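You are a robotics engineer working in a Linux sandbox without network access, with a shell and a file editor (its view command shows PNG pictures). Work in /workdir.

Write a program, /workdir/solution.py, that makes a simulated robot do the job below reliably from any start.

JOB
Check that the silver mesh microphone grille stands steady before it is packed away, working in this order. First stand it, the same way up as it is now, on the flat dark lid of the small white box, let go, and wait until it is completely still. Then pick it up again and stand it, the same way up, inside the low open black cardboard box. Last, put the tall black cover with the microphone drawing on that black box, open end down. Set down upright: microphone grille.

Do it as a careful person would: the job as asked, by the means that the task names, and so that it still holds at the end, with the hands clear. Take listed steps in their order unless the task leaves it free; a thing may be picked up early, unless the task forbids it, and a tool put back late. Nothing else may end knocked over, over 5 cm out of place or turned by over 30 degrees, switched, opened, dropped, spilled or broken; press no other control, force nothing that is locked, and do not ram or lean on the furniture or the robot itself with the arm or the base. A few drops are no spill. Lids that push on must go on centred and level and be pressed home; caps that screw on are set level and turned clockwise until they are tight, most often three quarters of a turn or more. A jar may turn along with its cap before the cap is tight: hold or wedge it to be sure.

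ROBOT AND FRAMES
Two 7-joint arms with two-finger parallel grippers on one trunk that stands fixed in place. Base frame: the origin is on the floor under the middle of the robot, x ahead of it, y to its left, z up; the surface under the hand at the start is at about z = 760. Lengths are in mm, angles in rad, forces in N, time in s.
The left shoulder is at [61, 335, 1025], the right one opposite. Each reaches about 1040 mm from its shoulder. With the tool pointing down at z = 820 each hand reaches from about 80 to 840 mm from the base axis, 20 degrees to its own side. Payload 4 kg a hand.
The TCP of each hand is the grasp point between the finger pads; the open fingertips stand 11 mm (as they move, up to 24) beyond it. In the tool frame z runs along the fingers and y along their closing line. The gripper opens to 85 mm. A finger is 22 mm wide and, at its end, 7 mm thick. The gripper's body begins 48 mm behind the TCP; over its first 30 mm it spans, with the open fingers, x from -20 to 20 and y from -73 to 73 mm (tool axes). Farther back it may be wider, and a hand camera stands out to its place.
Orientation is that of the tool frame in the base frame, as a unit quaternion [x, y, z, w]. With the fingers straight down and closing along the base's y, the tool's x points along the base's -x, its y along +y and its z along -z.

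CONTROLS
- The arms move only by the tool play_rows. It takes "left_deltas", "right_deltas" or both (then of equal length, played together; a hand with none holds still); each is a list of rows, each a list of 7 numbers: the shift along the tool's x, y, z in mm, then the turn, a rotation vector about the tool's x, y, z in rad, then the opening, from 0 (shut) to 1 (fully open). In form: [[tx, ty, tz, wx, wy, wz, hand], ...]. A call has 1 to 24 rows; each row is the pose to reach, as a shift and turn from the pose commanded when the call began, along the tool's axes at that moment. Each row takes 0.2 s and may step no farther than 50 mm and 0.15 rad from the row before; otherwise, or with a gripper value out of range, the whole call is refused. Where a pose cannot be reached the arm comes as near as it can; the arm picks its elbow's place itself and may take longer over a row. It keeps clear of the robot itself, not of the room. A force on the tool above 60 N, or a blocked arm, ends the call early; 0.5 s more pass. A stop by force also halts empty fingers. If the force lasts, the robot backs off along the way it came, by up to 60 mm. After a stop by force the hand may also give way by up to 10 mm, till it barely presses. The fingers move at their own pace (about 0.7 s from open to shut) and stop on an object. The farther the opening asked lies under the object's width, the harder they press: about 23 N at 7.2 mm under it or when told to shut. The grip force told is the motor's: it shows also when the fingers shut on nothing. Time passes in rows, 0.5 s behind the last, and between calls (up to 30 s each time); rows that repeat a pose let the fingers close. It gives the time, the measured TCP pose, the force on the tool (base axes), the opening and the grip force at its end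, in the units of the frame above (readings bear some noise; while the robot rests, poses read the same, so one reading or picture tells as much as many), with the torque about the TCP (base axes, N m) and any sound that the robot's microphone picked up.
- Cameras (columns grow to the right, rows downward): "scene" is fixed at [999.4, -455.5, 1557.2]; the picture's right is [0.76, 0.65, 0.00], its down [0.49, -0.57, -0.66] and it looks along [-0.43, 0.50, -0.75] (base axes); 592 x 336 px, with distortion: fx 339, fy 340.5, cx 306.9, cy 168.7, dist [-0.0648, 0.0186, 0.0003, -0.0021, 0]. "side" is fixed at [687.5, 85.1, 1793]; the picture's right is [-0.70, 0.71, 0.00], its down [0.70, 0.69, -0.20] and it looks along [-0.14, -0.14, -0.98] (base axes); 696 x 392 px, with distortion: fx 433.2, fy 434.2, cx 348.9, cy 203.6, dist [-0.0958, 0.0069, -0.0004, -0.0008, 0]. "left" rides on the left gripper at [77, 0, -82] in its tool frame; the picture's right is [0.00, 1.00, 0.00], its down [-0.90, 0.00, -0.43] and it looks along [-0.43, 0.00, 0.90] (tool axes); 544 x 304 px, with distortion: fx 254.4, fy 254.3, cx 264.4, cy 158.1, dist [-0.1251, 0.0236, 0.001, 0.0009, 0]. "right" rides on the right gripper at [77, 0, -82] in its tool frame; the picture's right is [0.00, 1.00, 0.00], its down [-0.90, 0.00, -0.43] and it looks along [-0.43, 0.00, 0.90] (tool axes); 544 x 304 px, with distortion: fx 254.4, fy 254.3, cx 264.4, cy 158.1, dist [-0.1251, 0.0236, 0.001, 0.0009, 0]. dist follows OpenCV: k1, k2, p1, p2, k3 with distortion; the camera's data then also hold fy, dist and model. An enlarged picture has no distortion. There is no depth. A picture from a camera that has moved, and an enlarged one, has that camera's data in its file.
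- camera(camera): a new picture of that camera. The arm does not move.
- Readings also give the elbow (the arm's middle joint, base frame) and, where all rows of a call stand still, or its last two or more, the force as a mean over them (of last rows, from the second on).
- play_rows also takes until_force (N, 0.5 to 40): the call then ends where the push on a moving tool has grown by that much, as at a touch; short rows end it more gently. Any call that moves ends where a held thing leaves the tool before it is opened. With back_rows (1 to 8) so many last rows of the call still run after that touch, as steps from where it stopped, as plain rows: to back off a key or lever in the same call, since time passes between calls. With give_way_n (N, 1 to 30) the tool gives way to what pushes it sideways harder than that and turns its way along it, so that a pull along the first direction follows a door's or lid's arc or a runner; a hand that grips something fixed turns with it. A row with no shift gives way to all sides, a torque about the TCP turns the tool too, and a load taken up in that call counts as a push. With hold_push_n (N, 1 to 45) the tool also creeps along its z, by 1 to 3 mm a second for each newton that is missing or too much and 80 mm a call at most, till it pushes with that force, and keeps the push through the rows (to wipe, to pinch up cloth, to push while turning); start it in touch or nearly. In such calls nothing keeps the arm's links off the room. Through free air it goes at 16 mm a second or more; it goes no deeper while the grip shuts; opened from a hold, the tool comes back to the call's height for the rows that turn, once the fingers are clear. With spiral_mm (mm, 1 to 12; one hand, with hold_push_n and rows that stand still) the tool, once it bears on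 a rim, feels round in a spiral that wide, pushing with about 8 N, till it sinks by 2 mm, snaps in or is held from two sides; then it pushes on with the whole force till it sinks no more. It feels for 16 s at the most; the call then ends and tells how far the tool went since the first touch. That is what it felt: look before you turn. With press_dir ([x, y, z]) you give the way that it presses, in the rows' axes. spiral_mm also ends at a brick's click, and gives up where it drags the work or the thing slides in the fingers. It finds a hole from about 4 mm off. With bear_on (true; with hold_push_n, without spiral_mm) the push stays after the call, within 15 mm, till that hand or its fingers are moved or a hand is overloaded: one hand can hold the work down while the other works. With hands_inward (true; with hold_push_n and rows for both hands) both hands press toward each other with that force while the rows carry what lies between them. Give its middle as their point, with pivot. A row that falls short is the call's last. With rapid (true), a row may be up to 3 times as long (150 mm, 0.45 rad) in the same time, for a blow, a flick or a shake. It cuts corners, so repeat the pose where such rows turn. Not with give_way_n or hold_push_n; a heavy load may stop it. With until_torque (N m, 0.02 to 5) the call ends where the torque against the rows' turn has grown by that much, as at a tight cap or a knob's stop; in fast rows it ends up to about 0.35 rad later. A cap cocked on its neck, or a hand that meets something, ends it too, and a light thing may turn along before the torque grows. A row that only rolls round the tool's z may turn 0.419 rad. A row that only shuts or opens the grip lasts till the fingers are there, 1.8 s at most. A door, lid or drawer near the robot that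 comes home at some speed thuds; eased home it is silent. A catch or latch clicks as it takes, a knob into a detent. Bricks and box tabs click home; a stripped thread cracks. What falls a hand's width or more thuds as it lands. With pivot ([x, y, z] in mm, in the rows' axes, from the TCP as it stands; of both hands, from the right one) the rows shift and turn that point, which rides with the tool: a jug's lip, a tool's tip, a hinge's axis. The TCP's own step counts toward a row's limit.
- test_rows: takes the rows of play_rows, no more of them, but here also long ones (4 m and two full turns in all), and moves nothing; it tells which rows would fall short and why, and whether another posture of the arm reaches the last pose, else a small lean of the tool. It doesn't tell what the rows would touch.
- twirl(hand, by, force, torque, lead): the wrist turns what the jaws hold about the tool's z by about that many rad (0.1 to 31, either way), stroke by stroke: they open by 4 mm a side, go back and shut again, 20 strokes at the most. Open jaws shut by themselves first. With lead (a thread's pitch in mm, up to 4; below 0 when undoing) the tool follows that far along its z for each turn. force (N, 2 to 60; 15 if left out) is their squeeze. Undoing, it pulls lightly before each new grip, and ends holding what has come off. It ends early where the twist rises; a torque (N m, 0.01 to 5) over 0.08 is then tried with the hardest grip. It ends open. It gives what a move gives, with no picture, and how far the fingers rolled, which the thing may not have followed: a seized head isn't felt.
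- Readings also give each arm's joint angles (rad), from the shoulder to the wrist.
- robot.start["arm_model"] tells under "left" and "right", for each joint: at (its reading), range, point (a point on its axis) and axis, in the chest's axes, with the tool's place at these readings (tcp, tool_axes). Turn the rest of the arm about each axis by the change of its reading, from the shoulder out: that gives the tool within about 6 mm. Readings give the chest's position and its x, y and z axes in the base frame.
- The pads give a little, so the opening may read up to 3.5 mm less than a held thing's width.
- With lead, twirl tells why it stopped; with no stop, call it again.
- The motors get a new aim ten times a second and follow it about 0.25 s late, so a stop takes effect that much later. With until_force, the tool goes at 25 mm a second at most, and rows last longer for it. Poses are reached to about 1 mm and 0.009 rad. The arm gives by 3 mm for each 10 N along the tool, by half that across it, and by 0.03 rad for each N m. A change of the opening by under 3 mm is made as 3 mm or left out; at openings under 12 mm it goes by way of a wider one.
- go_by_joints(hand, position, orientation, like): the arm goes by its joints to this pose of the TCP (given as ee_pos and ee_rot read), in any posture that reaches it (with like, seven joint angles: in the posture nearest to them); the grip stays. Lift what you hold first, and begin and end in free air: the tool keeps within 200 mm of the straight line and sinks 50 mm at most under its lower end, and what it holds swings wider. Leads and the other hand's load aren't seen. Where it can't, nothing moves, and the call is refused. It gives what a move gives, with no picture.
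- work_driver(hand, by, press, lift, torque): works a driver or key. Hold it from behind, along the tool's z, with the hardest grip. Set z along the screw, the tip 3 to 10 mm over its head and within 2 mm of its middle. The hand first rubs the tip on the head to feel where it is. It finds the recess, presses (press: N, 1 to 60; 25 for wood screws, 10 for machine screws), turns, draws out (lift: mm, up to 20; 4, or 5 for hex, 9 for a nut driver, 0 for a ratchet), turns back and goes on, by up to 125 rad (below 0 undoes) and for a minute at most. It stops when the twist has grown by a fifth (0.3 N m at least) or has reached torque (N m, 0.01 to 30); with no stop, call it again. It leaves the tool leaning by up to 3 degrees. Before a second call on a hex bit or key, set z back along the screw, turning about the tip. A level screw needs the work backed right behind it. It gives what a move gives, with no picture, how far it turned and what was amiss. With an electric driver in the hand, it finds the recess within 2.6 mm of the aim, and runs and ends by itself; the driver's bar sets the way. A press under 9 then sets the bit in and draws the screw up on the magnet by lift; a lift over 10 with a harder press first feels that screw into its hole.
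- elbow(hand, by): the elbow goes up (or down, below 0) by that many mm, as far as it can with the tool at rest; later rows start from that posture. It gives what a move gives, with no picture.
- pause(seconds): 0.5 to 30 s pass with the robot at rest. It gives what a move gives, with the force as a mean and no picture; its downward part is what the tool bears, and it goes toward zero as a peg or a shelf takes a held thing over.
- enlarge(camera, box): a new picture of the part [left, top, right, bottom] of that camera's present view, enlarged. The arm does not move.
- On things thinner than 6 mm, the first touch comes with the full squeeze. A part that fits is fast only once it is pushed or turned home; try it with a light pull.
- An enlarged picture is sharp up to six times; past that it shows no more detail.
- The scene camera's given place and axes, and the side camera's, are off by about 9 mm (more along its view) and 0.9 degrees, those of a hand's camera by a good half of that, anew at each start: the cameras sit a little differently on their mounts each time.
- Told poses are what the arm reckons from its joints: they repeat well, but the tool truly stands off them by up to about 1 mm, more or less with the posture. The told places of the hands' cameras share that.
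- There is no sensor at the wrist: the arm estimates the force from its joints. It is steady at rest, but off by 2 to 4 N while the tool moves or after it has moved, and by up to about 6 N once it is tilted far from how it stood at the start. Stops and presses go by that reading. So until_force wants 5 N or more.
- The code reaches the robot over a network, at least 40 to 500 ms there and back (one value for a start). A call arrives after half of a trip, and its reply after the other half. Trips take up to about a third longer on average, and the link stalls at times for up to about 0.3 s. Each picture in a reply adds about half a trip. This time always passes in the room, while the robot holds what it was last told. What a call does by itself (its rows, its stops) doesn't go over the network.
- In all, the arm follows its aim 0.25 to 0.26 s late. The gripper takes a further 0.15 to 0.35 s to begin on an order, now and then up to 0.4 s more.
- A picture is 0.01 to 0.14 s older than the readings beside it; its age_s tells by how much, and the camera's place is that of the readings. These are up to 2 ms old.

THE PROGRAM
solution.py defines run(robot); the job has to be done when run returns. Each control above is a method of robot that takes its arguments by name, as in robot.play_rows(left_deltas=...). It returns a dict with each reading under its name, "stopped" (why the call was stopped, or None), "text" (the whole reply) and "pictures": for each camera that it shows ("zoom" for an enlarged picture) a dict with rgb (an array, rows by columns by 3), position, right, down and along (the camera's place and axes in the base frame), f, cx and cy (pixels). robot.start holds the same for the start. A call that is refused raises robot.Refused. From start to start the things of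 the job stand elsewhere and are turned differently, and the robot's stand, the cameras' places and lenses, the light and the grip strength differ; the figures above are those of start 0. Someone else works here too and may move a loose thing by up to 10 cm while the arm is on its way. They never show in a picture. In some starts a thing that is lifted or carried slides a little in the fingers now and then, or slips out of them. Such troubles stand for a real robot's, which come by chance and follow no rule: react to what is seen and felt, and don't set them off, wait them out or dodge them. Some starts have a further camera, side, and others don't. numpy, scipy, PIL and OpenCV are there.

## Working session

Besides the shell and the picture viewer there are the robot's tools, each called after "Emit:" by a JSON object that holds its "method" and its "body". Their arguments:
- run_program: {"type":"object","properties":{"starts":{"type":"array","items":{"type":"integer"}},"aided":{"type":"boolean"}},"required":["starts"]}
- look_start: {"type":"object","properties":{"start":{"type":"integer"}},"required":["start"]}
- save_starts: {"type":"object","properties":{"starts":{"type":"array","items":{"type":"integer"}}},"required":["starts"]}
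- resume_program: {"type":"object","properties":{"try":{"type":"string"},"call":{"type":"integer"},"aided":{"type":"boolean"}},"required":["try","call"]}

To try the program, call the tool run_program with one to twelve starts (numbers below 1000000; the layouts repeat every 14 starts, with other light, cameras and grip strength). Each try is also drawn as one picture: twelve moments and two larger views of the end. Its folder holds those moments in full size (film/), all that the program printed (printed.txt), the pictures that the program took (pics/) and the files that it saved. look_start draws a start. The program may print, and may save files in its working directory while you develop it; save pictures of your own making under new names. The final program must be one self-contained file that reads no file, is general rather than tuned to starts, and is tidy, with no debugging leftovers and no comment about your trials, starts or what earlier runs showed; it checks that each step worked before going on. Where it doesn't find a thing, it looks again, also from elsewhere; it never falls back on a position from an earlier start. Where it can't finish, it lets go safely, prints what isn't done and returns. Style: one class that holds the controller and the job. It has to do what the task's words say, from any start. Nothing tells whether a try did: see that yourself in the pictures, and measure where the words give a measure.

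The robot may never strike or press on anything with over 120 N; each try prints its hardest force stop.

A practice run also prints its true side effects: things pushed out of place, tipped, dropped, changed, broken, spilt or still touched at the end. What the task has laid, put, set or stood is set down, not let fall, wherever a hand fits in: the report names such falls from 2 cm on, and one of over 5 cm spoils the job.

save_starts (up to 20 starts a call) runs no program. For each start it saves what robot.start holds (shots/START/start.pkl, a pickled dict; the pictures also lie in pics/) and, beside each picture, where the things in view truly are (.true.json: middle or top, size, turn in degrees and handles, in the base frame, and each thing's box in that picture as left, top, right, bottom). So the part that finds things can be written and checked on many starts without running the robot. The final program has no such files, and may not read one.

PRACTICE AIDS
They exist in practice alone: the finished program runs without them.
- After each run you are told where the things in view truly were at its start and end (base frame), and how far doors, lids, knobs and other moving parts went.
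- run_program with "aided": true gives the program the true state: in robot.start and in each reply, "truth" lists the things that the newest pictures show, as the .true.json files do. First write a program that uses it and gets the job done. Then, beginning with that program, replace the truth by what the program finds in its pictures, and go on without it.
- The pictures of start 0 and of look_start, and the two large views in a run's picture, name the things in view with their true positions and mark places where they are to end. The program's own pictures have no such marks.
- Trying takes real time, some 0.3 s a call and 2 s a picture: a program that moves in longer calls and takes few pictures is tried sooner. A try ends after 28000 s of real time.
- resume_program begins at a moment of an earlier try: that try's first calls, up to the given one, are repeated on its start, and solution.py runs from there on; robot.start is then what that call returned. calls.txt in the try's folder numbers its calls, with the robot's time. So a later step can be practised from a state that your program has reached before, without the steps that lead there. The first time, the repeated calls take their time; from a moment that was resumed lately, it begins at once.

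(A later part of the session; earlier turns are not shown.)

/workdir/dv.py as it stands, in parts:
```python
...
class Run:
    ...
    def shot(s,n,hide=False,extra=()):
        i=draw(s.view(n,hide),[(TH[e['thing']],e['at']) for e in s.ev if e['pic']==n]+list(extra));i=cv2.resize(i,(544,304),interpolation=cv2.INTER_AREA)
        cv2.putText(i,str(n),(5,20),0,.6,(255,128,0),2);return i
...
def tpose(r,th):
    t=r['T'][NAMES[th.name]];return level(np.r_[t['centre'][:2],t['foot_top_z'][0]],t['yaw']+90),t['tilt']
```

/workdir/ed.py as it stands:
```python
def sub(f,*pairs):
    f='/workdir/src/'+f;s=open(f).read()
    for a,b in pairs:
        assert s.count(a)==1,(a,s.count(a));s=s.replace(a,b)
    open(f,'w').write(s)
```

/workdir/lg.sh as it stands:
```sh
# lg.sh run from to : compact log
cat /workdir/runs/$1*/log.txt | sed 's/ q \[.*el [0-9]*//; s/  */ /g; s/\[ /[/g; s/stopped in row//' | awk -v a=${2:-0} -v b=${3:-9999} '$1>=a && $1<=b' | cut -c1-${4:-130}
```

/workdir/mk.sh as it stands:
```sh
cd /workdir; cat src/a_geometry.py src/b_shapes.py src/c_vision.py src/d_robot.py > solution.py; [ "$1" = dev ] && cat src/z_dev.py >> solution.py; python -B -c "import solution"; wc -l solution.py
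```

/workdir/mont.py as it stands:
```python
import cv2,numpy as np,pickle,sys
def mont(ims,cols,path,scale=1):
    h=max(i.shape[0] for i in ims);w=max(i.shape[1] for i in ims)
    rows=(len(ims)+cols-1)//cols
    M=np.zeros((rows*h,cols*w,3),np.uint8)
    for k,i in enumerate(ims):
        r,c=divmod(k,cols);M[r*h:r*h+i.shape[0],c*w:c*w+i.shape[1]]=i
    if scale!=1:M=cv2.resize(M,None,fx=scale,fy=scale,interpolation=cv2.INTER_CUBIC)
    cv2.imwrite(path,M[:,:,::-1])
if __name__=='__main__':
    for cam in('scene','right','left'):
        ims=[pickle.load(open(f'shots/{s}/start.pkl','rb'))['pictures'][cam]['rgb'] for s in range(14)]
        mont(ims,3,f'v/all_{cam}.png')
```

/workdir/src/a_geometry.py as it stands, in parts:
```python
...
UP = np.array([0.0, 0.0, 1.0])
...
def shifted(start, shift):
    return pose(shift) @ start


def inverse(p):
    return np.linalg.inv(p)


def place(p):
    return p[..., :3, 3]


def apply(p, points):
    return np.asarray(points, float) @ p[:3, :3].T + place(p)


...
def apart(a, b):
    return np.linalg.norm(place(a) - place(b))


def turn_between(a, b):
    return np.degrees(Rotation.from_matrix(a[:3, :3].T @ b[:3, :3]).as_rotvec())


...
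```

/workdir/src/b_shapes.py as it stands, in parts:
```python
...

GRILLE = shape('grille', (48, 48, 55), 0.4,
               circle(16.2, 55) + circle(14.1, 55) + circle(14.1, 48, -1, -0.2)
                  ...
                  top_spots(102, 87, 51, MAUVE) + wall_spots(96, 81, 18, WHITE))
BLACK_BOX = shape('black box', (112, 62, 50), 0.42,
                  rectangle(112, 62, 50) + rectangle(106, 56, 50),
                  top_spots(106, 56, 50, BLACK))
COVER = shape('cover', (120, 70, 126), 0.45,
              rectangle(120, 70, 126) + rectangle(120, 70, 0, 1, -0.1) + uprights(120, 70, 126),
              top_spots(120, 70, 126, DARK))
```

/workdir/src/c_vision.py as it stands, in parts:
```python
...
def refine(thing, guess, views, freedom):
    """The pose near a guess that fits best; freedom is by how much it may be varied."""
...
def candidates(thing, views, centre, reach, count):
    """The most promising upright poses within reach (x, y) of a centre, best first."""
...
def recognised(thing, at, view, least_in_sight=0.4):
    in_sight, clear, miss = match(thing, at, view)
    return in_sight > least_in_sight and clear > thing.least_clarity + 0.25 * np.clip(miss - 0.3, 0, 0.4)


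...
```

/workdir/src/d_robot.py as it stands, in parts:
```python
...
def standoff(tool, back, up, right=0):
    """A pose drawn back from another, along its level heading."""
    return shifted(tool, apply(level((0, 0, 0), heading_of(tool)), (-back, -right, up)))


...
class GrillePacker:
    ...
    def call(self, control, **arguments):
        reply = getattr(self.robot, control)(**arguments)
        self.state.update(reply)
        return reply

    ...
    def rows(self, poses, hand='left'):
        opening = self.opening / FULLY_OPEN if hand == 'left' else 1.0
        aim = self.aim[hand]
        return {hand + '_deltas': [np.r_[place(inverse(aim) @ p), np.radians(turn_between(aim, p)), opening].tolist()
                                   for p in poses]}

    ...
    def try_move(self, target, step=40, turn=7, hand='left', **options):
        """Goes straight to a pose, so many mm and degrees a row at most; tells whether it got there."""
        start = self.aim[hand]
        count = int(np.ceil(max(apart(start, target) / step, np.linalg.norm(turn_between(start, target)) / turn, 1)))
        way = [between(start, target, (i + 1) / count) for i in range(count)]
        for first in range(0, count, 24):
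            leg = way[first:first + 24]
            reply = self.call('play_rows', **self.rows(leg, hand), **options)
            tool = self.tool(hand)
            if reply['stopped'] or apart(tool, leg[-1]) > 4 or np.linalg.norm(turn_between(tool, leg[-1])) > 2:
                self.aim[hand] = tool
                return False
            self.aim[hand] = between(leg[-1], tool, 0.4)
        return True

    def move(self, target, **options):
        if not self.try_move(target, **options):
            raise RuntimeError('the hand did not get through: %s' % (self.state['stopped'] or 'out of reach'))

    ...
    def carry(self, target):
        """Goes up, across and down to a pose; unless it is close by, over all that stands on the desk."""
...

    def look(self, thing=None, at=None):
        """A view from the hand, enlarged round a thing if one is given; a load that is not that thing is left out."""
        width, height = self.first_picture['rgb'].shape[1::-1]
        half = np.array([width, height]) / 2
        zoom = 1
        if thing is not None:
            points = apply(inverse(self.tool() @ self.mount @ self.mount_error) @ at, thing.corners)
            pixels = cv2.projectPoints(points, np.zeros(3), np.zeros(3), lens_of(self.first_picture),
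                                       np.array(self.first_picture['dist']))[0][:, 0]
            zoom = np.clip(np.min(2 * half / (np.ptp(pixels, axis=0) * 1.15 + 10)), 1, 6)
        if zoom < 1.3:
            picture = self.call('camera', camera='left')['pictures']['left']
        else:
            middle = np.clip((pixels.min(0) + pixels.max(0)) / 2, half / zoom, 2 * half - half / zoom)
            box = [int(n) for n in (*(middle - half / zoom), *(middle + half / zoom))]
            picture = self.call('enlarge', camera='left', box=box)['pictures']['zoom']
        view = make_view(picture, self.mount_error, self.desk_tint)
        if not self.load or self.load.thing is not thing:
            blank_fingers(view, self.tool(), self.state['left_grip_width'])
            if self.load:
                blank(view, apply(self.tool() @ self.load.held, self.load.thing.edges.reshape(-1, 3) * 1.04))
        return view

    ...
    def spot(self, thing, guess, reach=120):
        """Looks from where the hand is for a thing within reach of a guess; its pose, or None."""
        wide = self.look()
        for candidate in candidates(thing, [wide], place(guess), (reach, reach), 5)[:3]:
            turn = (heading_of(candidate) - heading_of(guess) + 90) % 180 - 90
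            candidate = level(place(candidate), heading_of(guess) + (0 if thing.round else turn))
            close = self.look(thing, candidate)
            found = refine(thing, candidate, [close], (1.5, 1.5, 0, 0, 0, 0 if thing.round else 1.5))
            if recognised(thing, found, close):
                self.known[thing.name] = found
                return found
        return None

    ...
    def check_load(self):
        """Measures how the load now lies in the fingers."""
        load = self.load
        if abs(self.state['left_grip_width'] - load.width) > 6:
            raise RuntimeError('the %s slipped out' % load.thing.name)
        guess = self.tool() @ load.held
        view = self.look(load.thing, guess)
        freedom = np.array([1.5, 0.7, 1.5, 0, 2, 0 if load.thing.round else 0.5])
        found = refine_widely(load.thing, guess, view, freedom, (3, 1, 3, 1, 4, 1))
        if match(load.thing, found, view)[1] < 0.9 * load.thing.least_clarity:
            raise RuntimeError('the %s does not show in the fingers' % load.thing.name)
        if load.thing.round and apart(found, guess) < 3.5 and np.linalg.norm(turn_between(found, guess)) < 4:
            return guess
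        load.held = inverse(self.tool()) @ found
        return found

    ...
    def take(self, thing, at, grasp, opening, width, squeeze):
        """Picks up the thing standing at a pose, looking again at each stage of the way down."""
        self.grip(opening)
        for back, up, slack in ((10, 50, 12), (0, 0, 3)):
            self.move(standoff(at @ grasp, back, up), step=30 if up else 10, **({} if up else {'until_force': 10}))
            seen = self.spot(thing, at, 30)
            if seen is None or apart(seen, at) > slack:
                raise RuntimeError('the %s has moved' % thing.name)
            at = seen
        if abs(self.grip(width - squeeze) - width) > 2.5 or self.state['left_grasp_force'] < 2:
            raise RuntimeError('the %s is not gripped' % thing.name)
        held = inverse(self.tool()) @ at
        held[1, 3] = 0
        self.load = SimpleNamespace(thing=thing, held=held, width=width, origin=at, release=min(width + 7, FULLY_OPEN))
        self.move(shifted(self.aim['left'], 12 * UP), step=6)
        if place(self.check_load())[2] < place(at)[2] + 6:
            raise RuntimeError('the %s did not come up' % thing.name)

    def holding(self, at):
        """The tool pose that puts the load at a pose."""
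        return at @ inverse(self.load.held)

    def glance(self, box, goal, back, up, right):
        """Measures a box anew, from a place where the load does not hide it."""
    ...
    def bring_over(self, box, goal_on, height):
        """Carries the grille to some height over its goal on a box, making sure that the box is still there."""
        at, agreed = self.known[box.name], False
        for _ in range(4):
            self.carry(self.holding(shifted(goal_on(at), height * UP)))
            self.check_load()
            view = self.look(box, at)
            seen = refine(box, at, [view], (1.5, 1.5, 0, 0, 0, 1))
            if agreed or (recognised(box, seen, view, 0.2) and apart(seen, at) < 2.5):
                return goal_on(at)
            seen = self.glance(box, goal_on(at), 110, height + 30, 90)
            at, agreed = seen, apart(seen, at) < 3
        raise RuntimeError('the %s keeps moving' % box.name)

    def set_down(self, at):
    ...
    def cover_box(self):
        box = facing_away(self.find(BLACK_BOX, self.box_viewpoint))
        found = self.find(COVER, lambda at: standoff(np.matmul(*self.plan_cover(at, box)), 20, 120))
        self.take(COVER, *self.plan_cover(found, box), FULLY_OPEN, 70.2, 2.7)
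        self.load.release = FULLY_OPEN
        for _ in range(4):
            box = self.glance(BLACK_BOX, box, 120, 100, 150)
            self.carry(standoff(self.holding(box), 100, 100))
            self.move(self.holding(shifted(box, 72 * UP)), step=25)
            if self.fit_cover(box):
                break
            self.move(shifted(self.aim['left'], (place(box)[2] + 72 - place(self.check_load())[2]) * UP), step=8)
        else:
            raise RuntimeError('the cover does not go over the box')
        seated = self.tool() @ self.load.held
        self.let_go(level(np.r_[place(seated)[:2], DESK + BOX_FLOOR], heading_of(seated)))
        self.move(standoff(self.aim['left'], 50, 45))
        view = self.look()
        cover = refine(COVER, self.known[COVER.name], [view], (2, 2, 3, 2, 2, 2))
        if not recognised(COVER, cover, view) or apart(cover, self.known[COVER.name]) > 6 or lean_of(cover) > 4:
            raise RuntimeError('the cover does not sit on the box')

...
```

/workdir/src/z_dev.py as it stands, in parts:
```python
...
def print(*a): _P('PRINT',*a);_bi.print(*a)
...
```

```bash
cd /workdir && sh lg.sh 014_start15 118 150; echo; sh lg.sh 014_start15 175 215 | grep -v "play\|go_b" ; grep -n "PRINT\|=====" runs/014_start18/log.txt
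```

```text
118 168.2 cal [3.8, -2.14, 7.07] [0.29, 0.17, -0.72]
120 168.2 see grille pic 61 [877.3 -37.7 764. ] err [-0.7 0.3 0.5 0. 0. 0. ] m 1.00 0.78 0.00
120 168.2 ===== cover_box
121 172.6 play [801.3 -2.7 940.8] az -24 t 55 F [-0.3, -0.3, -1.5] w 85.2 0.1 
123 172.6 see black box pic 63 [892.4 -44. 760. ] err [-0.6 1. 0. 0.4 0. 0. ] m 1.00 0.70 0.00
124 173.9 play [801.8 -2.2 970.3] az -24 t 55 F [-0.7, 0.0, -1.4] w 85.2 0.0 
125 175.5 play [654.6 65.5 989.6] az -24 t 55 F [0.1, 3.1, -1.4] w 85.2 0.1 
126 179.8 go_b [509.7 -189.5 991.2] az -112 t 55 F [1.0, 0.6, -1.1] w 85.2 0.2 
128 179.8 see cover pic 65 [487.8 -243.9 760. ] err [-0.2 0.1 0. -0.2 0. 0. ] m 1.00 0.65 0.00
129 181.2 play [509.8 -189.5 991.3] az -112 t 55 F [1.0, 0.7, -1.0] w 85.2 0.0 
130 182.3 play [506.2 -199.2 921.1] az -112 t 55 F [0.1, 0.1, -1.0] w 85.2 0.1 
132 182.3 see cover pic 67 [488.3 -243.9 760. ] err [0.3 0.1 0. -0.2 0. 0. ] m 1.00 0.64 0.00
133 185.3 play [502.7 -208.2 870.9] az -112 t 55 F [0.2, 2.2, -1.2] w 85.2 0.0 
135 185.3 see cover pic 69 [488.8 -242.6 760. ] err [0.8 1.4 0. -0.7 0. 0. ] m 0.58 0.68 0.00
136 186.8 play [502.9 -208.1 871.4] az -112 t 55 F [0.1, 1.9, 0.3] w 70.3 5.4 
137 187.8 play [502.3 -208. 882.8] az -112 t 55 F [0.8, 2.0, -2.5] w 70.3 5.6 
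138 187.8 load cover pic 70 [487.5 -242.7 770.8] err [0.3 1. -0.2 0.1 0.3 0. ] shift [0.5 -1. -0.6] [-0. 0.3 0.8]
139 189.3 play [502.7 -207.7 971.9] az -112 t 55 F [-0.7, 0.3, -3.0] w 70.3 5.9 
140 193.0 play [685.8 -112.1 971.1] az -25 t 55 F [1.3, 1.0, -2.5] w 70.3 5.4 
141 193.0 load cover pic 71 [720. -128.6 859.3] err [-0.2 0.6 -1.7 0.6 0.2 1. ] shift [-0.3 -0. 0. ] [-0. -0.2 -0. ]
143 193.0 NOT black box pic 73 [931.2 -10. 760. ] err [38.2 35. 0. 20.9 0. 0. ] m 1.00 0.36 0.00
144 193.0 NOT black box pic 74 [1000.8 -4.2 760. ] err [107.8 40.8 0. 38. 0. 0. ] m 1.00 0.28 0.01
145 193.0 NOT black box pic 75 [950.9 -19.2 760. ] err [57.9 25.8 0. 38.5 0. 0. ] m 1.00 0.30 0.00
145 193.0 PRINT Setback: the black box is gone from its place
146 195.2 paus [685.6 -112.4 971.4] az -25 t 55 F [0.2, 1.3, -2.0] w 70.3 5.6 
147 198.7 play [503. -208.1 972.2] az -114 t 55 F [-0.4, 0.4, -1.9] w 70.3 6.0 
148 199.9 play [504.5 -208.2 911.7] az -114 t 55 F [-1.5, 2.0, -3.7] w 70.3 5.5 
149 202.3 play [504.6 -208.3 871.8] az -113 t 55 F [-1.5, 0.0, -1.6] w 70.3 6.1 
150 203.5 play [503.6 -208. 870.9] az -113 t 55 F [0.0, 0.1, -1.8] w 84.8 0.1 

176 236.8 load cover pic 85 [719.2 -128.1 860. ] err [0.5 0.7 -1. 0.3 1. 1. ] shift [0.4 -0.2 -0.1] [-0. -0.9 -0.3]
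178 236.8 NOT black box pic 87 [929.3 -8.5 760. ] err [36.3 36.5 0. 19.7 0. 0. ] m 1.00 0.33 0.06
179 236.8 NOT black box pic 88 [866. -3.2 760. ] err [-27. 41.8 0. 19.9 0. 0. ] m 0.92 0.37 0.03
180 236.8 NOT black box pic 89 [953.5 -17.5 760. ] err [60.5 27.5 0. 36.8 0. 0. ] m 1.00 0.28 0.00
180 236.8 PRINT Setback: the black box is gone from its place
181 239.2 paus [684.3 -110.2 970.6] az -25 t 56 F [-0.9, 1.9, -1.1] w 70.3 6.4 
193 259.0 see black box pic 91 [892.5 -43.5 760. ] err [-0.5 1.5 0. 0.1 0. 0. ] m 1.00 0.69 0.03
198 267.5 see cover pic 93 [488.9 -244.4 760. ] err [-0.1 -0.4 0. -0. 0. 0. ] m 1.00 0.66 0.00
202 270.7 see cover pic 95 [489. -244.1 760. ] err [0. -0.1 0. 0.3 0. 0. ] m 1.00 0.64 0.00
205 273.8 see cover pic 97 [489.9 -242.8 760. ] err [0.9 1.2 0. 0.1 0. 0. ] m 0.58 0.69 0.00
208 277.3 load cover pic 98 [489. -243.2 770.6] err [0.7 1.3 -0.4 0.8 0.5 0. ] shift [0.9 -0.5 -0. ] [-0. 0.3 0.7]
211 282.7 load cover pic 99 [719.5 -127. 859.1] err [0.7 -0. -1.9 0.6 0.1 0. ] shift [0.1 -0.6 -1.1] [-0. -0. -0.4]
213 282.7 see black box pic 101 [902.5 -31.2 760. ] err [9.5 13.8 0. 19.9 0. 0. ] m 0.67 0.42 0.12
214 287.1 PRINT Setback: the hand did not get through: out of reach
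215 288.1 paus [847.1 41.8 972.6] az -76 t 55 F [-0.9, 0.0, -2.2] w 70.3 6.0 ['the left wrist leant on something, up to 8 N']
1:  0   0.0 ===== prepare
17: 24  73.0 ===== stand_on_lid
50: 61 134.3 PRINT Setback: the hand did not get through: out of reach
101:119 225.8 ===== stand_in_box
131:154 268.3 ===== cover_box
152:179 308.3 PRINT Setback: the hand did not get through: out of reach
185:217 362.0 PRINT Setback: the black box is gone from its place
216:252 414.1 PRINT Setback: the black box is gone from its place
248:288 471.2 PRINT Setback: the hand did not get through: out of reach
305:351 570.4 PRINT Setback: the hand did not get through: out of reach
315:360 588.8 PRINT Not done: putting the cover on the black box
316:360 588.8 ===== withdraw
```

```bash
cd /workdir && cat > t5.py <<'E'
from dv import *
R=Run('014_start15')
ims=[R.shot(72,hide=True,extra=[(BLACK_BOX,tpose(R.rec[71],BLACK_BOX)[0])]),R.shot(101,hide=True)]
ims+=[R.shot(62),R.shot(63)]
mont(ims,2,'v/a.png')
E
python t5.py; sh lg.sh 014_start18 50 64;  sh lg.sh 014_start18 168 182; grep -n " 61 \| 60 \|^179\|^178" runs/014_start18/log.txt | cut -c1-260
```

```text
 50 117.5 NOT white box pic 25 [906.6 -134. 760. ] err [-11.4 4. 0. 0.3 0. 0. ] m 0.00 0.00 0.00
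 51 120.7 play [900.2 -130.3 907. ] az -29 t 55 F [-3.3, -1.1, 1.2] w 46.0 18.0 
 52 123.3 play [760.4 -157.2 903.4] az -29 t 55 F [-3.5, 0.1, 0.6] w 46.0 18.0 
 53 123.3 load grille pic 26 [766.3 -160.6 874.7] err [-0.6 -0.5 0.2 0. 0.2 1. ] shift [0. 0. 0.] [0. 0. 0.]
 55 123.3 see white box pic 28 [916. -139.3 760. ] err [-2. -1.3 0. -0.1 0. 0. ] m 0.93 0.69 0.00
 56 128.2 play [910.1 -136.5 905.2] az -29 t 55 F [-3.2, -0.1, 0.9] w 46.0 17.7 
 57 130.2 play [909.5 -135.7 874.2] az -29 t 55 F [-3.3, -0.6, 1.0] w 46.0 18.2 
 58 130.2 load grille pic 29 [915.5 -139. 845.5] err [-0.5 -1. -0. 0. 0. 1. ] shift [0. -0. 0.] [0. 0. 0.]
 59 130.2 NOT white box pic 30 [917.3 -143.6 760. ] err [-0.7 -5.6 0. 0.3 0. 0. ] m 0.08 0.56 0.00
 60 132.5 play [906.5 -134.3 916.7] az -29 t 55 F [-4.2, -0.5, 4.0] w 46.0 18.2 
 61 134.3 play [768.8 -160.7 892.9] az -29 t 55 F [-4.4, -1.0, 0.7] w 46.0 18.1 
 61 134.3 PRINT Setback: the hand did not get through: out of reach
 62 135.7 paus [769.3 -161. 892.6] az -29 t 55 F [-4.7, -1.1, 0.7] w 46.0 18.3 
 63 137.0 play [769. -161.6 969.7] az -29 t 55 F [-3.2, -0.6, 0.7] w 46.0 18.5 
 64 141.1 play [356.4 62.7 971.2] az -99 t 55 F [-2.9, -1.3, 1.5] w 46.0 17.8 
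169 293.5 see cover pic 79 [542. -156.5 760. ] err [-1. -1.5 0. -0. 0. 0. ] m 0.88 0.69 0.01
170 296.1 play [506. -140.5 871.6] az -24 t 55 F [-3.7, 0.0, 4.3] w 70.0 9.1 
171 297.4 play [505.9 -140.1 883.2] az -23 t 55 F [-3.4, -0.2, 0.2] w 70.0 8.8 
172 297.4 load cover pic 80 [541.8 -156.8 771.3] err [-0.9 -0.9 -0.7 -0.7 0.3 0. ] shift [0.3 -0.4 -0.3] [0. 0.2 0.3]
173 299.6 play [505.9 -140.7 972.1] az -24 t 55 F [-4.2, -0.3, 0.7] w 70.0 9.0 
174 302.0 play [734.4 -114.2 971.5] az -25 t 55 F [-3.4, -0.6, 0.5] w 70.0 8.6 
175 302.0 load cover pic 81 [773.5 -132.8 859.1] err [0.2 -1.9 -0.9 0.5 2.2 0. ] shift [3.1 0.3 -0.7] [-0. -2.2 0.6]
177 302.0 see black box pic 83 [972.8 -33.5 760. ] err [29.8 11.5 0. 0.5 0. 0. ] m 1.00 0.44 0.00
178 305.0 play [734. -113.5 975. ] az -25 t 55 F [-3.2, -0.5, -0.2] w 70.0 8.8 
179 308.3 play [871.9 -17.3 974.1] az -68 t 54 F [-3.6, 0.2, 0.8] w 70.0 8.6 ['left hand out of reach, approached as far as the ar
179 308.3 PRINT Setback: the hand did not get through: out of reach
180 309.6 paus [872. -17.3 974.5] az -68 t 54 F [-3.9, 0.2, 0.8] w 70.0 8.0 
181 314.0 play [506.6 -140.1 976.2] az -24 t 53 F [-2.6, 0.3, 0.1] w 70.0 8.5 
182 315.6 play [506.6 -140.8 914.4] az -24 t 53 F [-2.7, -0.4, 0.6] w 70.0 7.7 
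48: 60 132.5 play [ 906.5 -134.3  916.7] az -29 t 55 F [-4.2, -0.5, 4.0] w 46.0 18.2 q [ 0.5  1.3  0.2  0.5 -0.3  0.4  0.1] el 1149  
49: 61 134.3 play [ 768.8 -160.7  892.9] az -29 t 55 F [-4.4, -1.0, 0.7] w 46.0 18.1 q [ 0.8  1.   0.2  1.2 -0.3  0.   0.1] el 1249  
50: 61 134.3 PRINT Setback: the hand did not get through: out of reach
67: 79 172.2 go_b [353.6 114.  990.4] az -89 t 60 F [-2.9, -1.4, -0.4] w 72.4 0.0 q [-1.1  0.9 -1.4  2.3 -0.3  0.5  1.7] el 1297  
68: 80 173.2 play [354.  114.9 954.2] az -89 t 60 F [-4.3, -1.6, 1.3] w 72.4 0.1 q [-1.   1.  -1.3  2.3 -0.3  0.4  1.8] el 1264  
70: 83 175.5 play [353.8 114.8 954.3] az -89 t 60 F [-4.3, -1.9, 1.5] w 66.4 0.0 q [-1.   1.  -1.3  2.3 -0.3  0.4  1.7] el 1266  
71: 84 177.5 play [352.3  75.4 837.7] az -89 t 60 F [-3.4, -0.9, 1.6] w 66.4 0.1 q [-0.8  1.3 -1.1  2.4 -0.1  0.   1.9] el 1146  
73: 87 181.4 play [353.7  65.3 788. ] az -89 t 60 F [-4.5, -0.7, 1.6] w 66.4 0.1 q [-0.7  1.4 -1.   2.3 -0.1 -0.1  1.9] el 1088  
75: 90 184.8 play [353.6  65.3 788.2] az -88 t 60 F [-5.1, -1.0, 1.4] w 47.5 18.1 q [-0.7  1.4 -1.   2.3 -0.1 -0.1  1.9] el 1089  
76: 91 186.1 play [352.5  64.8 800.6] az -89 t 60 F [-3.8, -1.5, -0.3] w 47.5 18.0 q [-0.7  1.4 -1.   2.3 -0.1 -0.1  1.9] el 1102  
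78: 93 188.8 play [352.3  65.3 970. ] az -89 t 60 F [-3.4, -0.5, -0.8] w 47.5 17.8 q [-0.9  0.9 -1.4  2.3 -0.4  0.3  1.7] el 1281  
79: 94 194.7 play [ 909.7 -134.3  971.1] az -29 t 60 F [-3.8, -1.2, 0.3] w 47.5 18.7 q [ 0.6  1.2  0.6  0.6 -1.   0.4  0.5] el 1167  
80: 95 197.0 play [ 909.7 -135.4  874.4] az -28 t 60 F [-3.8, -0.6, 0.6] w 47.5 18.7 q [ 0.6  1.3  0.4  0.6 -1.   0.3  0.7] el 1130  
83: 98 199.4 play [ 909.6 -135.7  902.5] az -29 t 60 F [-2.2, -1.3, -0.2] w 47.5 18.5 q [ 0.6  1.3  0.5  0.6 -1.   0.3  0.6] el 1143  
84: 99 201.9 play [ 770.1 -162.2  904.2] az -28 t 60 F [-3.0, -1.1, 1.2] w 47.5 18.7 q [ 0.6  1.  -0.2  1.2 -0.9 -0.3  0.9] el 1252  
87:103 205.5 play [ 907.8 -136.5  904.4] az -28 t 60 F [-3.9, -0.2, 1.2] w 47.5 18.1 q [ 0.6  1.3  0.5  0.6 -1.1  0.3  0.6] el 1143  
88:104 207.5 play [ 907.9 -136.   875.6] az -29 t 60 F [-3.6, -0.6, 0.9] w 47.5 18.4 q [ 0.6  1.3  0.5  0.6 -1.1  0.3  0.7] el 1130  
90:107 210.5 play [ 908.9 -134.8  849.5] az -29 t 60 F [-3.3, -0.9, 0.8] w 47.5 18.8 q [ 0.6  1.3  0.5  0.6 -1.1  0.2  0.7] el 1116  
92:109 213.8 play [ 908.8 -135.2  839.3] az -29 t 60 F [-3.6, 0.0, 2.5] w 47.5 18.6 q [ 0.6  1.4  0.4  0.6 -1.1  0.2  0.8] el 1110 STOP stopped in row 9 (left hand): the force on the tool changed by as much as was asked; the c 
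94:111 215.9 play [ 908.3 -134.2  839.5] az -29 t 60 F [-3.8, -0.4, 1.5] w 64.0 0.0 q [ 0.6  1.4  0.4  0.6 -1.1  0.2  0.8] el 1112  
95:112 217.5 play [ 908.6 -134.   863.9] az -29 t 60 F [-2.8, -1.5, 0.0] w 64.0 0.1 q [ 0.6  1.3  0.5  0.6 -1.1  0.2  0.7] el 1125  
96:113 219.2 play [ 874. -115.  905.] az -28 t 60 F [-4.3, -1.9, 0.4] w 64.0 0.1 q [ 0.6  1.1  0.2  0.9 -1.1  0.1  1. ] el 1203  
97:114 221.9 paus [ 873.8 -115.1  904.6] az -28 t 60 F [-4.1, -2.3, 0.2] w 64.0 0.1 q [ 0.6  1.1  0.2  0.9 -1.1  0.1  1. ] el 1203  
99:117 225.8 paus [ 873.8 -115.2  904.5] az -28 t 60 F [-4.2, -1.9, 0.1] w 64.0 0.0 q [ 0.6  1.1  0.2  0.9 -1.1  0.1  1. ] el 1203  
102:120 227.9 play [ 873.4 -113.9  938.9] az -28 t 60 F [-3.1, -0.6, 0.1] w 64.0 0.1 q [ 0.6  1.1  0.3  0.9 -1.1  0.2  0.9] el 1217  
112:134 243.8    see grille pic 61 [ 915.9 -139.7  811. ] err [-1.1 -1.7  0.5  0.   0.   0. ] m 1.00 0.73 0.00
150:178 305.0 play [ 734.  -113.5  975. ] az -25 t 55 F [-3.2, -0.5, -0.2] w 70.0 8.8 q [ 0.8  0.8  0.3  1.4 -0.4  0.1  0.1] el 1320  
151:179 308.3 play [871.9 -17.3 974.1] az -68 t 54 F [-3.6, 0.2, 0.8] w 70.0 8.6 q [ 0.1  1.4 -0.7  0.1 -0.1  1.2  1.1] el 1109  ['left hand out of reach, approached as far as the arm can: row 8 (row 8: joint 4 at its end (1 is at the shoulder); short by 13.0 
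152:179 308.3 PRINT Setback: the hand did not get through: out of reach
```

View /workdir/v/a.png

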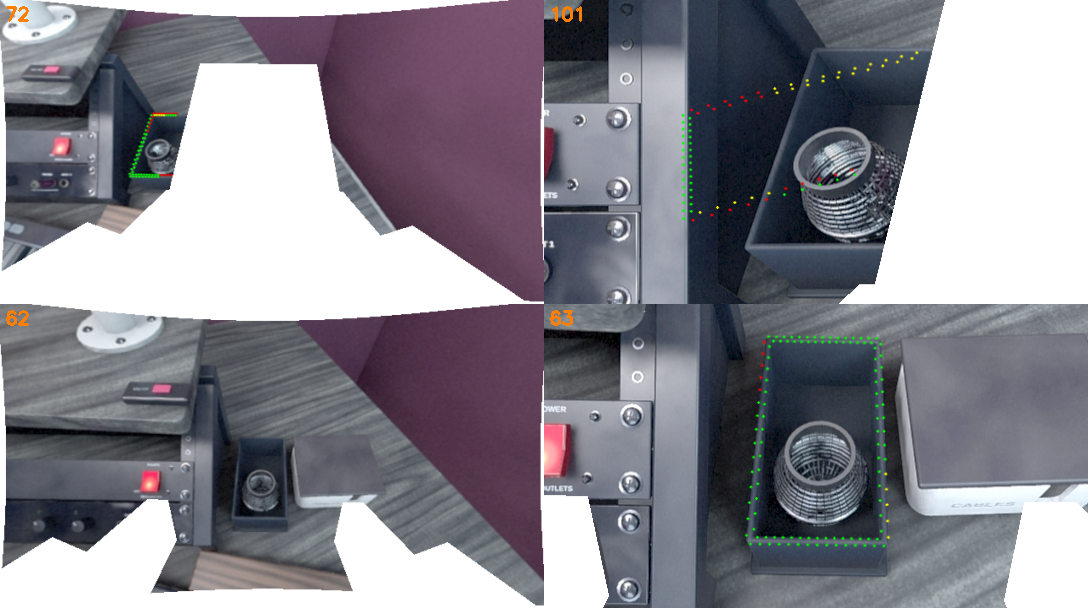

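```bash
cd /workdir && cat > st.py <<'E'
import sys,glob,pickle,numpy as np
np.set_printoptions(precision=2,suppress=True,linewidth=170)
ev=[]
for p in sys.argv[1:]:
    for d in glob.glob(f'runs/{p}*/rec.pkl'):
        for e in pickle.load(open(d,'rb'))[1]:e['run']=d.split('/')[1];ev.append(e)
for th in('grille','white box','black box','cover'):
    E=[e for e in ev if e['thing']==th and e['err'] is not None and e['where']!=['load'] and 'check_load' not in e['where'] and e['m'][0]>0.2]
    good=[e for e in E if np.linalg.norm(e['err'][:3])<6 and abs(e['err'][3])<4];bad=[e for e in E if not any(e is g for g in good)]
    good.sort(key=lambda e:e['m'][1]);bad.sort(key=lambda e:-e['m'][1])
    print(th,len(good),'low',[(e['run'][1:3]+'/'+e['run'][9:],e['pic'],'%.2f %.2f %.2f'%tuple(e['m'])) for e in good[:4]],'max miss %.2f'%max(e['m'][2] for e in good))
    print('   bad',len(bad),[(e['run'][1:3]+'/'+e['run'][9:],e['pic'],'%.2f %.2f %.2f'%tuple(e['m'])) for e in bad[:4]])
E
python st.py 011 012 013 014; grep " 5[4-9] 1\| 60 1" runs/014_start18/log.txt | grep play | cut -c1-200
cat > t5.py <<'E'
from dv import *
R=Run('014_start18')
ims=[R.shot(24),R.shot(25,hide=True),R.shot(27,hide=True),R.shot(30,hide=True)]
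mont(ims,2,'v/a.png')
E
python t5.py
```

```text
grille 66 low [('12/0', 97, '1.00 0.64 0.00'), ('14/18', 51, '1.00 0.64 0.00'), ('12/0', 33, '1.00 0.64 0.00'), ('12/0', 31, '1.00 0.64 0.00')] max miss 0.00
   bad 0 []
white box 19 low [('14/15', 15, '1.00 0.49 0.00'), ('13/15', 15, '1.00 0.50 0.00'), ('12/0', 15, '1.00 0.54 0.00'), ('14/15', 28, '0.73 0.55 0.00')] max miss 0.00
   bad 4 [('11/0', 19, '1.00 0.56 0.15'), ('11/0', 15, '1.00 0.48 0.00'), ('11/0', 17, '1.00 0.47 0.16'), ('14/18', 15, '1.00 0.42 0.00')]
black box 43 low [('13/18', 38, '1.00 0.65 0.00'), ('14/18', 55, '1.00 0.66 0.00'), ('14/18', 87, '1.00 0.66 0.00'), ('13/18', 47, '0.38 0.66 0.00')] max miss 0.15
   bad 42 [('13/18', 56, '1.00 0.55 0.00'), ('14/18', 101, '1.00 0.54 0.09'), ('14/18', 130, '1.00 0.53 0.18'), ('14/18', 140, '1.00 0.53 0.11')]
cover 67 low [('13/15', 74, '1.00 0.61 0.00'), ('14/15', 111, '1.00 0.62 0.00'), ('13/15', 84, '1.00 0.63 0.00'), ('14/15', 81, '1.00 0.63 0.00')] max miss 0.02
   bad 0 []
 56 128.2 play [ 910.1 -136.5  905.2] az -29 t 55 F [-3.2, -0.1, 0.9] w 46.0 17.7 q [ 0.5  1.3  0.2  0.4 -0.3  0.5  0.1] el 1134  
 57 130.2 play [ 909.5 -135.7  874.2] az -29 t 55 F [-3.3, -0.6, 1.0] w 46.0 18.2 q [ 0.5  1.3  0.2  0.5 -0.3  0.4  0.1] el 1122  
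 60 132.5 play [ 906.5 -134.3  916.7] az -29 t 55 F [-4.2, -0.5, 4.0] w 46.0 18.2 q [ 0.5  1.3  0.2  0.5 -0.3  0.4  0.1] el 1149  
```

View /workdir/v/a.png

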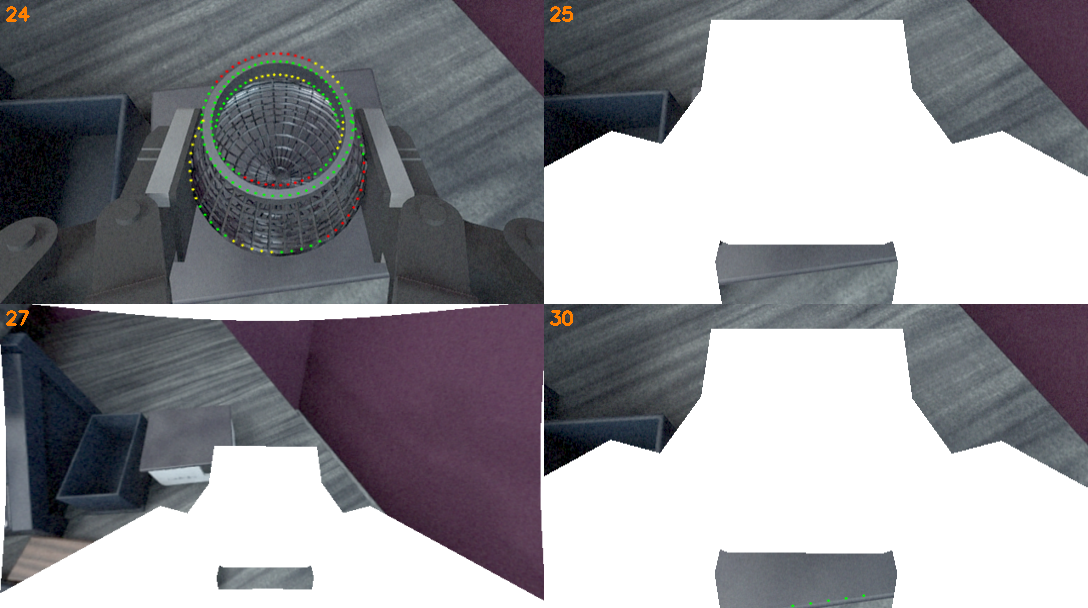

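```bash
cd /workdir && python - <<'E'
from ed import sub
sub('b_shapes.py',("'grille', (48, 48, 55), 0.4,","'grille', (48, 48, 55), 0.48,"),("(112, 62, 50), 0.42,","(112, 62, 50), 0.55,"),("(120, 70, 126), 0.45,","(120, 70, 126), 0.48,"))
sub('d_robot.py',
("""            reply = self.call('play_rows', **self.rows(leg, hand), **options)
            tool = self.tool(hand)
            if reply['stopped'] or""","""            stopped = self.call('play_rows', **self.rows(leg, hand), **options)['stopped']
            if not stopped and apart(self.tool(hand), leg[-1]) > 2.5:
                self.call('pause', seconds=1)
            tool = self.tool(hand)
            if stopped or"""),
("""        if not self.try_move(target, **options):
            raise""","""        if not self.try_move(target, **options) and (self.state['stopped'] or not self.try_move(target, **options)):
            raise"""),
('''    def look(self, thing=None, at=None):
        """A view from the hand, enlarged round a thing if one is given; a load that is not that thing is left out."""
''','''    def look(self, points=None, at_load=False):
        """A view from the hand, enlarged round the given points; fingers and load are left out, unless looked at."""
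'''),
("""        if thing is not None:
            points = apply(inverse(self.tool() @ self.mount @ self.mount_error) @ at, thing.corners)
""","""        if points is not None:
            points = apply(inverse(self.tool() @ self.mount @ self.mount_error), points)
"""),
("""        if not self.load or self.load.thing is not thing:
""","""        if not at_load:
"""),
("""        for candidate in candidates(thing, [wide], place(guess), (reach, reach), 5)[:3]:
""","""        for candidate in candidates(thing, [wide], place(guess), (reach, reach), 6)[:3]:
"""),
("close = self.look(thing, candidate)","close = self.look(apply(candidate, thing.corners))"),
("view = self.look(load.thing, guess)","view = self.look(apply(guess, load.thing.corners), at_load=True)"),
("""        if load.thing.round and apart(found, guess) < 3.5 and np.linalg.norm(turn_between(found, guess)) < 4:
            return guess
""","""        if not load.thing.round:
            ends = [[(x, y, 126) for x in end for y in (-35, 35)] for end in ((-60, -35), (25, 60))]
            found = refine(load.thing, found, [self.look(apply(found, end), at_load=True) for end in ends], freedom / 2)
        elif apart(found, guess) < 3.5 and np.linalg.norm(turn_between(found, guess)) < 4:
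            return guess
"""),
("""        self.move(shifted(self.aim['left'], 12 * UP), step=6)
""","""        if thing is COVER:
            self.check_load()
        self.move(shifted(self.aim['left'], 12 * UP), step=6)
"""),
("""        at, agreed = self.known[box.name], False
        for _ in range(4):
            self.carry(self.holding(shifted(goal_on(at), height * UP)))
            self.check_load()
            view = self.look(box, at)
            seen = refine(box, at, [view], (1.5, 1.5, 0, 0, 0, 1))
            if agreed or (recognised(box, seen, view, 0.2) and apart(seen, at) < 2.5):
                return goal_on(at)
            seen = self.glance(box, goal_on(at), 110, height + 30, 90)
            at, agreed = seen, apart(seen, at) < 3
        raise""","""        at, agreed = self.known[box.name], False
        for _ in range(4):
            self.carry(standoff(self.holding(goal_on(at)), 80, height))
            self.check_load()
            view = self.look(apply(at, box.corners))
            seen = refine(box, at, [view], (1.5, 1.5, 0, 0, 0, 1))
            if agreed or (recognised(box, seen, view, 0.25) and apart(seen, at) < 2.5):
                self.move(self.holding(shifted(goal_on(at), height * UP)), step=20)
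                return goal_on(at)
            seen = self.glance(box, goal_on(at), 130, height + 30, 110)
            at, agreed = seen, apart(seen, at) < 3
        raise"""),
("box = self.glance(BLACK_BOX, box, 120, 100, 150)","box = self.glance(BLACK_BOX, box, 100, 100, 210)"),
)
E
sh mk.sh dev
```

```text
909 solution.py
```

Emit:
{"method": "run_program", "body": {"starts": [15,18], "aided": true}}

```text
start 15: the program ran to its end; ended at 370 s after 318 calls; force stops 0; side effects: none; picture: runs/015_start15/film.png
truly, at the start (base frame, mm): microphone grille middle [332.0, 6.0, 787.0], turned 163.0 degrees; cable box lid middle [868.0, -138.0, 807.0], turned -112.0 degrees; microphone box top [893.0, -45.0, 764.0], turned -115.0 degrees; microphone box lid middle [488.0, -244.0, 823.0], turned -22.0 degrees; microphone box middle [893.0, -45.0, 785.0], turned -115.0 degrees; music keyboard cord middle [621.0, -137.0, 768.0]; top c piano key middle [662.0, -4.0, 783.0], turned to -0.0 degrees (shut 0.0, open 4.0); high b piano key middle [671.0, 13.0, 783.0], turned to -0.0 degrees (shut 0.0, open 4.0); high a piano key middle [681.0, 33.0, 783.0], turned to -0.0 degrees (shut 0.0, open 4.0); high g piano key middle [693.0, 50.0, 783.0], turned to -0.0 degrees (shut 0.0, open 4.0); sticky note middle [834.0, 251.0, 1002.0], turned -112.0 degrees; high a sharp piano key middle [697.0, 8.0, 787.0], turned to -0.0 degrees (shut 0.0, open 4.0); high f piano key middle [709.0, 64.0, 783.0], turned to -0.0 degrees (shut 0.0, open 4.0); high g sharp piano key middle [710.0, 25.0, 787.0], turned to -0.0 degrees (shut 0.0, open 4.0); high e piano key middle [720.0, 79.0, 783.0], turned to -0.0 degrees (shut 0.0, open 4.0); high f sharp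 piano key middle [722.0, 41.0, 787.0], turned to -0.0 degrees (shut 0.0, open 4.0)
truly, at the end (base frame, mm): microphone grille middle [879.0, -38.0, 791.0], turned -128.0 degrees; cable box lid middle [868.0, -138.0, 807.0], turned -112.0 degrees; microphone box top [893.0, -45.0, 764.0], turned -115.0 degrees; microphone box lid middle [494.0, -232.0, 823.0], turned -22.0 degrees; microphone box middle [893.0, -45.0, 785.0], turned -115.0 degrees; music keyboard cord middle [621.0, -137.0, 768.0]; top c piano key middle [662.0, -4.0, 783.0], turned to -0.0 degrees (shut 0.0, open 4.0); high b piano key middle [671.0, 13.0, 783.0], turned to -0.0 degrees (shut 0.0, open 4.0); high a sharp piano key middle [697.0, 8.0, 787.0], turned to -0.0 degrees (shut 0.0, open 4.0); high a piano key middle [681.0, 33.0, 783.0], turned to -0.0 degrees (shut 0.0, open 4.0); high g sharp piano key middle [710.0, 25.0, 787.0], turned to -0.0 degrees (shut 0.0, open 4.0); high g piano key middle [693.0, 50.0, 783.0], turned to -0.0 degrees (shut 0.0, open 4.0); high f sharp piano key middle [722.0, 41.0, 787.0], turned to -0.0 degrees (shut 0.0, open 4.0); wooden palm rest middle [773.0, -19.0, 770.0], turned -124.0 degrees; high f piano key middle [709.0, 64.0, 783.0], turned to -0.0 degrees (shut 0.0, open 4.0); high e piano key middle [720.0, 79.0, 783.0], turned to -0.0 degrees (shut 0.0, open 4.0)
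truly, parts that move: top c piano key turns from 0 (shut) to 4 (open) degrees: -0 at the start, -0 to -0 on the way, -0 at the end; high b piano key turns from 0 (shut) to 4 (open) degrees: -0 at the start, -0 to -0 on the way, -0 at the end; high a piano key turns from 0 (shut) to 4 (open) degrees: -0 at the start, -0 to -0 on the way, -0 at the end; high g piano key turns from 0 (shut) to 4 (open) degrees: -0 at the start, -0 to -0 on the way, -0 at the end; high a sharp piano key turns from 0 (shut) to 4 (open) degrees: -0 at the start, -0 to -0 on the way, -0 at the end; high f piano key turns from 0 (shut) to 4 (open) degrees: -0 at the start, -0 to -0 on the way, -0 at the end; high g sharp piano key turns from 0 (shut) to 4 (open) degrees: -0 at the start, -0 to -0 on the way, -0 at the end; high e piano key turns from 0 (shut) to 4 (open) degrees: -0 at the start, -0 to -0 on the way, -0 at the end
Setback: the black box is gone from its place
Setback: the black box is gone from its place
Setback: the black box is gone from its place
Setback: the black box is gone from its place
Setback: the black box is gone from its place
Not done: putting the cover on the black box

start 18: the program ran to its end; ended at 737 s after 474 calls; force stops 0; side effects: none; picture: runs/015_start18/film.png
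truly, at the start (base frame, mm): microphone grille middle [356.0, 57.0, 787.0], turned -65.0 degrees; cable box lid middle [918.0, -138.0, 807.0], turned -112.0 degrees; microphone box top [943.0, -45.0, 764.0], turned -115.0 degrees; microphone box lid middle [543.0, -155.0, 823.0], turned 66.0 degrees; microphone box middle [943.0, -45.0, 785.0], turned -115.0 degrees; earphone case lid middle [480.0, 400.0, 779.0], turned to -0.0 degrees (shut 0.0, open 120.0); earphone case middle [480.0, 400.0, 766.0], turned -90.0 degrees
truly, at the end (base frame, mm): microphone grille middle [930.0, -37.0, 791.0], turned -5.0 degrees; cable box lid middle [918.0, -138.0, 807.0], turned -112.0 degrees; microphone box top [944.0, -44.0, 764.0], turned -115.0 degrees; microphone box lid middle [544.0, -154.0, 823.0], turned 67.0 degrees; microphone box middle [944.0, -44.0, 785.0], turned -115.0 degrees; music keyboard cord middle [671.0, -137.0, 768.0]; top c piano key middle [712.0, -4.0, 783.0], turned to -0.0 degrees (shut 0.0, open 4.0); high b piano key middle [721.0, 13.0, 783.0], turned to -0.0 degrees (shut 0.0, open 4.0); high a sharp piano key middle [747.0, 8.0, 787.0], turned to -0.0 degrees (shut 0.0, open 4.0); high a piano key middle [731.0, 33.0, 783.0], turned to -0.0 degrees (shut 0.0, open 4.0); high g sharp piano key middle [760.0, 25.0, 787.0], turned to -0.0 degrees (shut 0.0, open 4.0); high g piano key middle [743.0, 50.0, 783.0], turned to -0.0 degrees (shut 0.0, open 4.0); high f sharp piano key middle [772.0, 41.0, 787.0], turned to -0.0 degrees (shut 0.0, open 4.0); high f piano key middle [759.0, 64.0, 783.0], turned to -0.0 degrees (shut 0.0, open 4.0); high e piano key middle [770.0, 79.0, 783.0], turned to -0.0 degrees (shut 0.0, open 4.0);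 wooden palm rest middle [823.0, -19.0, 770.0], turned -124.0 degrees
truly, parts that move: earphone case lid turns from 0 (shut) to 120 (open) degrees: -0 at the start, -0 to -0 on the way, -0 at the end; top c piano key turns from 0 (shut) to 4 (open) degrees: -0 at the start, -0 to -0 on the way, -0 at the end; high b piano key turns from 0 (shut) to 4 (open) degrees: -0 at the start, -0 to -0 on the way, -0 at the end; high a sharp piano key turns from 0 (shut) to 4 (open) degrees: -0 at the start, -0 to -0 on the way, -0 at the end; high a piano key turns from 0 (shut) to 4 (open) degrees: -0 at the start, -0 to -0 on the way, -0 at the end; high g sharp piano key turns from 0 (shut) to 4 (open) degrees: -0 at the start, -0 to -0 on the way, -0 at the end; high g piano key turns from 0 (shut) to 4 (open) degrees: -0 at the start, -0 to -0 on the way, -0 at the end; high f sharp piano key turns from 0 (shut) to 4 (open) degrees: -0 at the start, -0 to -0 on the way, -0 at the end
Setback: the black box was not found
Setback: the black box was not found
Setback: the black box is gone from its place
Setback: the black box is gone from its place
Setback: the black box is gone from its place
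Not done: putting the cover on the black box
```

```bash
cd /workdir; grep "black box\|PRINT\|=====" runs/015_start15/log.txt | sed 's/  */ /g' | head -16 | cut -c1-120; echo;  grep "black box\|PRINT\|=====" runs/015_start18/log.txt | sed 's/  */ /g'| head -24 | cut -c1-120
```

```text
 0 0.0 ===== prepare
 18 38.4 see black box pic 9 [889.4 -45.7 760. ] err [-3.6 -0.7 0. 0.3 0. 0. ] m 1.00 0.71 0.00
 24 55.9 ===== stand_on_lid
 73 115.8 ===== stand_in_box
 77 119.0 see black box pic 38 [892.2 -44.4 760. ] err [-0.8 0.6 0. 0.4 0. 0. ] m 1.00 0.68 0.00
 94 133.6 see black box pic 47 [891.3 -43. 760. ] err [-1.7 2. 0. 1. 0. 0. ] m 0.58 0.65 0.00
106 148.1 see black box pic 51 [892. -44.2 760. ] err [-1. 0.8 0. 0.4 0. 0. ] m 1.00 0.69 0.01
109 148.1 ===== cover_box
112 151.0 see black box pic 56 [892. -44.2 760. ] err [-1. 0.8 0. 0.6 0. 0. ] m 1.00 0.68 0.07
139 174.5 NOT black box pic 73 [920. -33.1 760. ] err [27. 11.9 0. 0. 0. 0. ] m 1.00 0.40 0.00
140 174.5 NOT black box pic 74 [896.6 -1.7 760. ] err [ 3.6 43.3 0. 25.3 0. 0. ] m 1.00 0.33 0.00
141 174.5 NOT black box pic 75 [984.4 -1.2 760. ] err [91.4 43.8 0. 25.8 0. 0. ] m 1.00 0.36 0.00
141 174.5 PRINT Setback: the black box is gone from its place
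154 196.8 see black box pic 77 [892. -43.4 760. ] err [-1. 1.6 0. 0.5 0. 0. ] m 1.00 0.68 0.00
181 221.5 NOT black box pic 94 [897.7 -1.7 760. ] err [ 4.7 43.3 0. 25.4 0. 0. ] m 1.00 0.33 0.00
182 221.5 NOT black box pic 95 [922.4 -26.8 760. ] err [29.4 18.2 0. 25.4 0. 0. ] m 1.00 0.33 0.09

 0 0.0 ===== prepare
 18 45.1 see black box pic 9 [941.1 -45.8 760. ] err [-1.9 -0.8 0. -0. 0. 0. ] m 1.00 0.68 0.00
 24 63.2 ===== stand_on_lid
 64 130.6 ===== stand_in_box
 68 135.3 see black box pic 33 [942.4 -45.8 760. ] err [-0.6 -0.8 0. -0.1 0. 0. ] m 1.00 0.67 0.00
 85 154.4 see black box pic 42 [942.3 -46.7 760. ] err [-0.7 -1.7 0. -0.8 0. 0. ] m 0.58 0.65 0.00
 97 172.3 see black box pic 46 [942.9 -45.8 760. ] err [-0.1 -0.8 0. 0. 0. 0. ] m 1.00 0.68 0.01
100 172.3 ===== cover_box
103 177.1 NOT black box pic 51 [929.4 -40.6 760. ] err [-13.6 4.4 0. -0.2 0. 0. ] m 1.00 0.53 0.10
104 177.1 NOT black box pic 52 [937.8 -55.8 760. ] err [ -5.2 -10.8 0. 1.4 0. 0. ] m 1.00 0.50 0.34
105 177.1 NOT black box pic 53 [965.6 -48.9 760. ] err [22.6 -3.9 0. 4.7 0. 0. ] m 1.00 0.33 0.19
121 220.4 NOT black box pic 60 [894.4 1.5 760. ] err [-48.6 46.5 0. 8.9 0. 0. ] m 1.00 0.35 0.00
122 220.4 NOT black box pic 61 [871.5 -11.8 760. ] err [-71.5 33.2 0. -0.2 0. 0. ] m 1.00 0.41 0.00
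123 220.4 NOT black box pic 62 [871.6 -11. 760. ] err [-71.4 34. 0. 0.3 0. 0. ] m 1.00 0.37 0.00
126 225.6 NOT black box pic 64 [966.3 -47.1 760. ] err [23.3 -2.1 0. 4.1 0. 0. ] m 1.00 0.36 0.00
127 225.6 NOT black box pic 65 [953.7 -42.4 760. ] err [10.7 2.6 0. -6.6 0. 0. ] m 1.00 0.35 0.11
128 225.6 NOT black box pic 66 [959. -17.9 760. ] err [ 16. 27.1 0. -12.3 0. 0. ] m 1.00 0.31 0.12
131 230.6 NOT black box pic 68 [888.4 -23.5 760. ] err [-54.6 21.5 0. 15.2 0. 0. ] m 1.00 0.40 0.11
132 230.6 NOT black box pic 69 [895. -24.6 760. ] err [-48. 20.4 0. 14.4 0. 0. ] m 1.00 0.39 0.22
133 230.6 NOT black box pic 70 [881.7 -38.8 760. ] err [-61.3 6.2 0. 1. 0. 0. ] m 1.00 0.48 0.15
147 271.3 NOT black box pic 77 [911.4 110.8 760. ] err [-31.6 155.8 0. -11. 0. 0. ] m 1.00 0.29 0.14
148 271.3 NOT black box pic 78 [891.8 88.5 760. ] err [-51.2 133.5 0. -26.9 0. 0. ] m 1.00 0.24 0.14
149 271.3 NOT black box pic 79 [859.8 108.9 760. ] err [-83.2 153.9 0. -10.7 0. 0. ] m 1.00 0.38 0.30
152 278.8 NOT black box pic 81 [896. -0. 760.] err [-47. 45. 0. 7.5 0. 0. ] m 0.83 0.39 0.11
```

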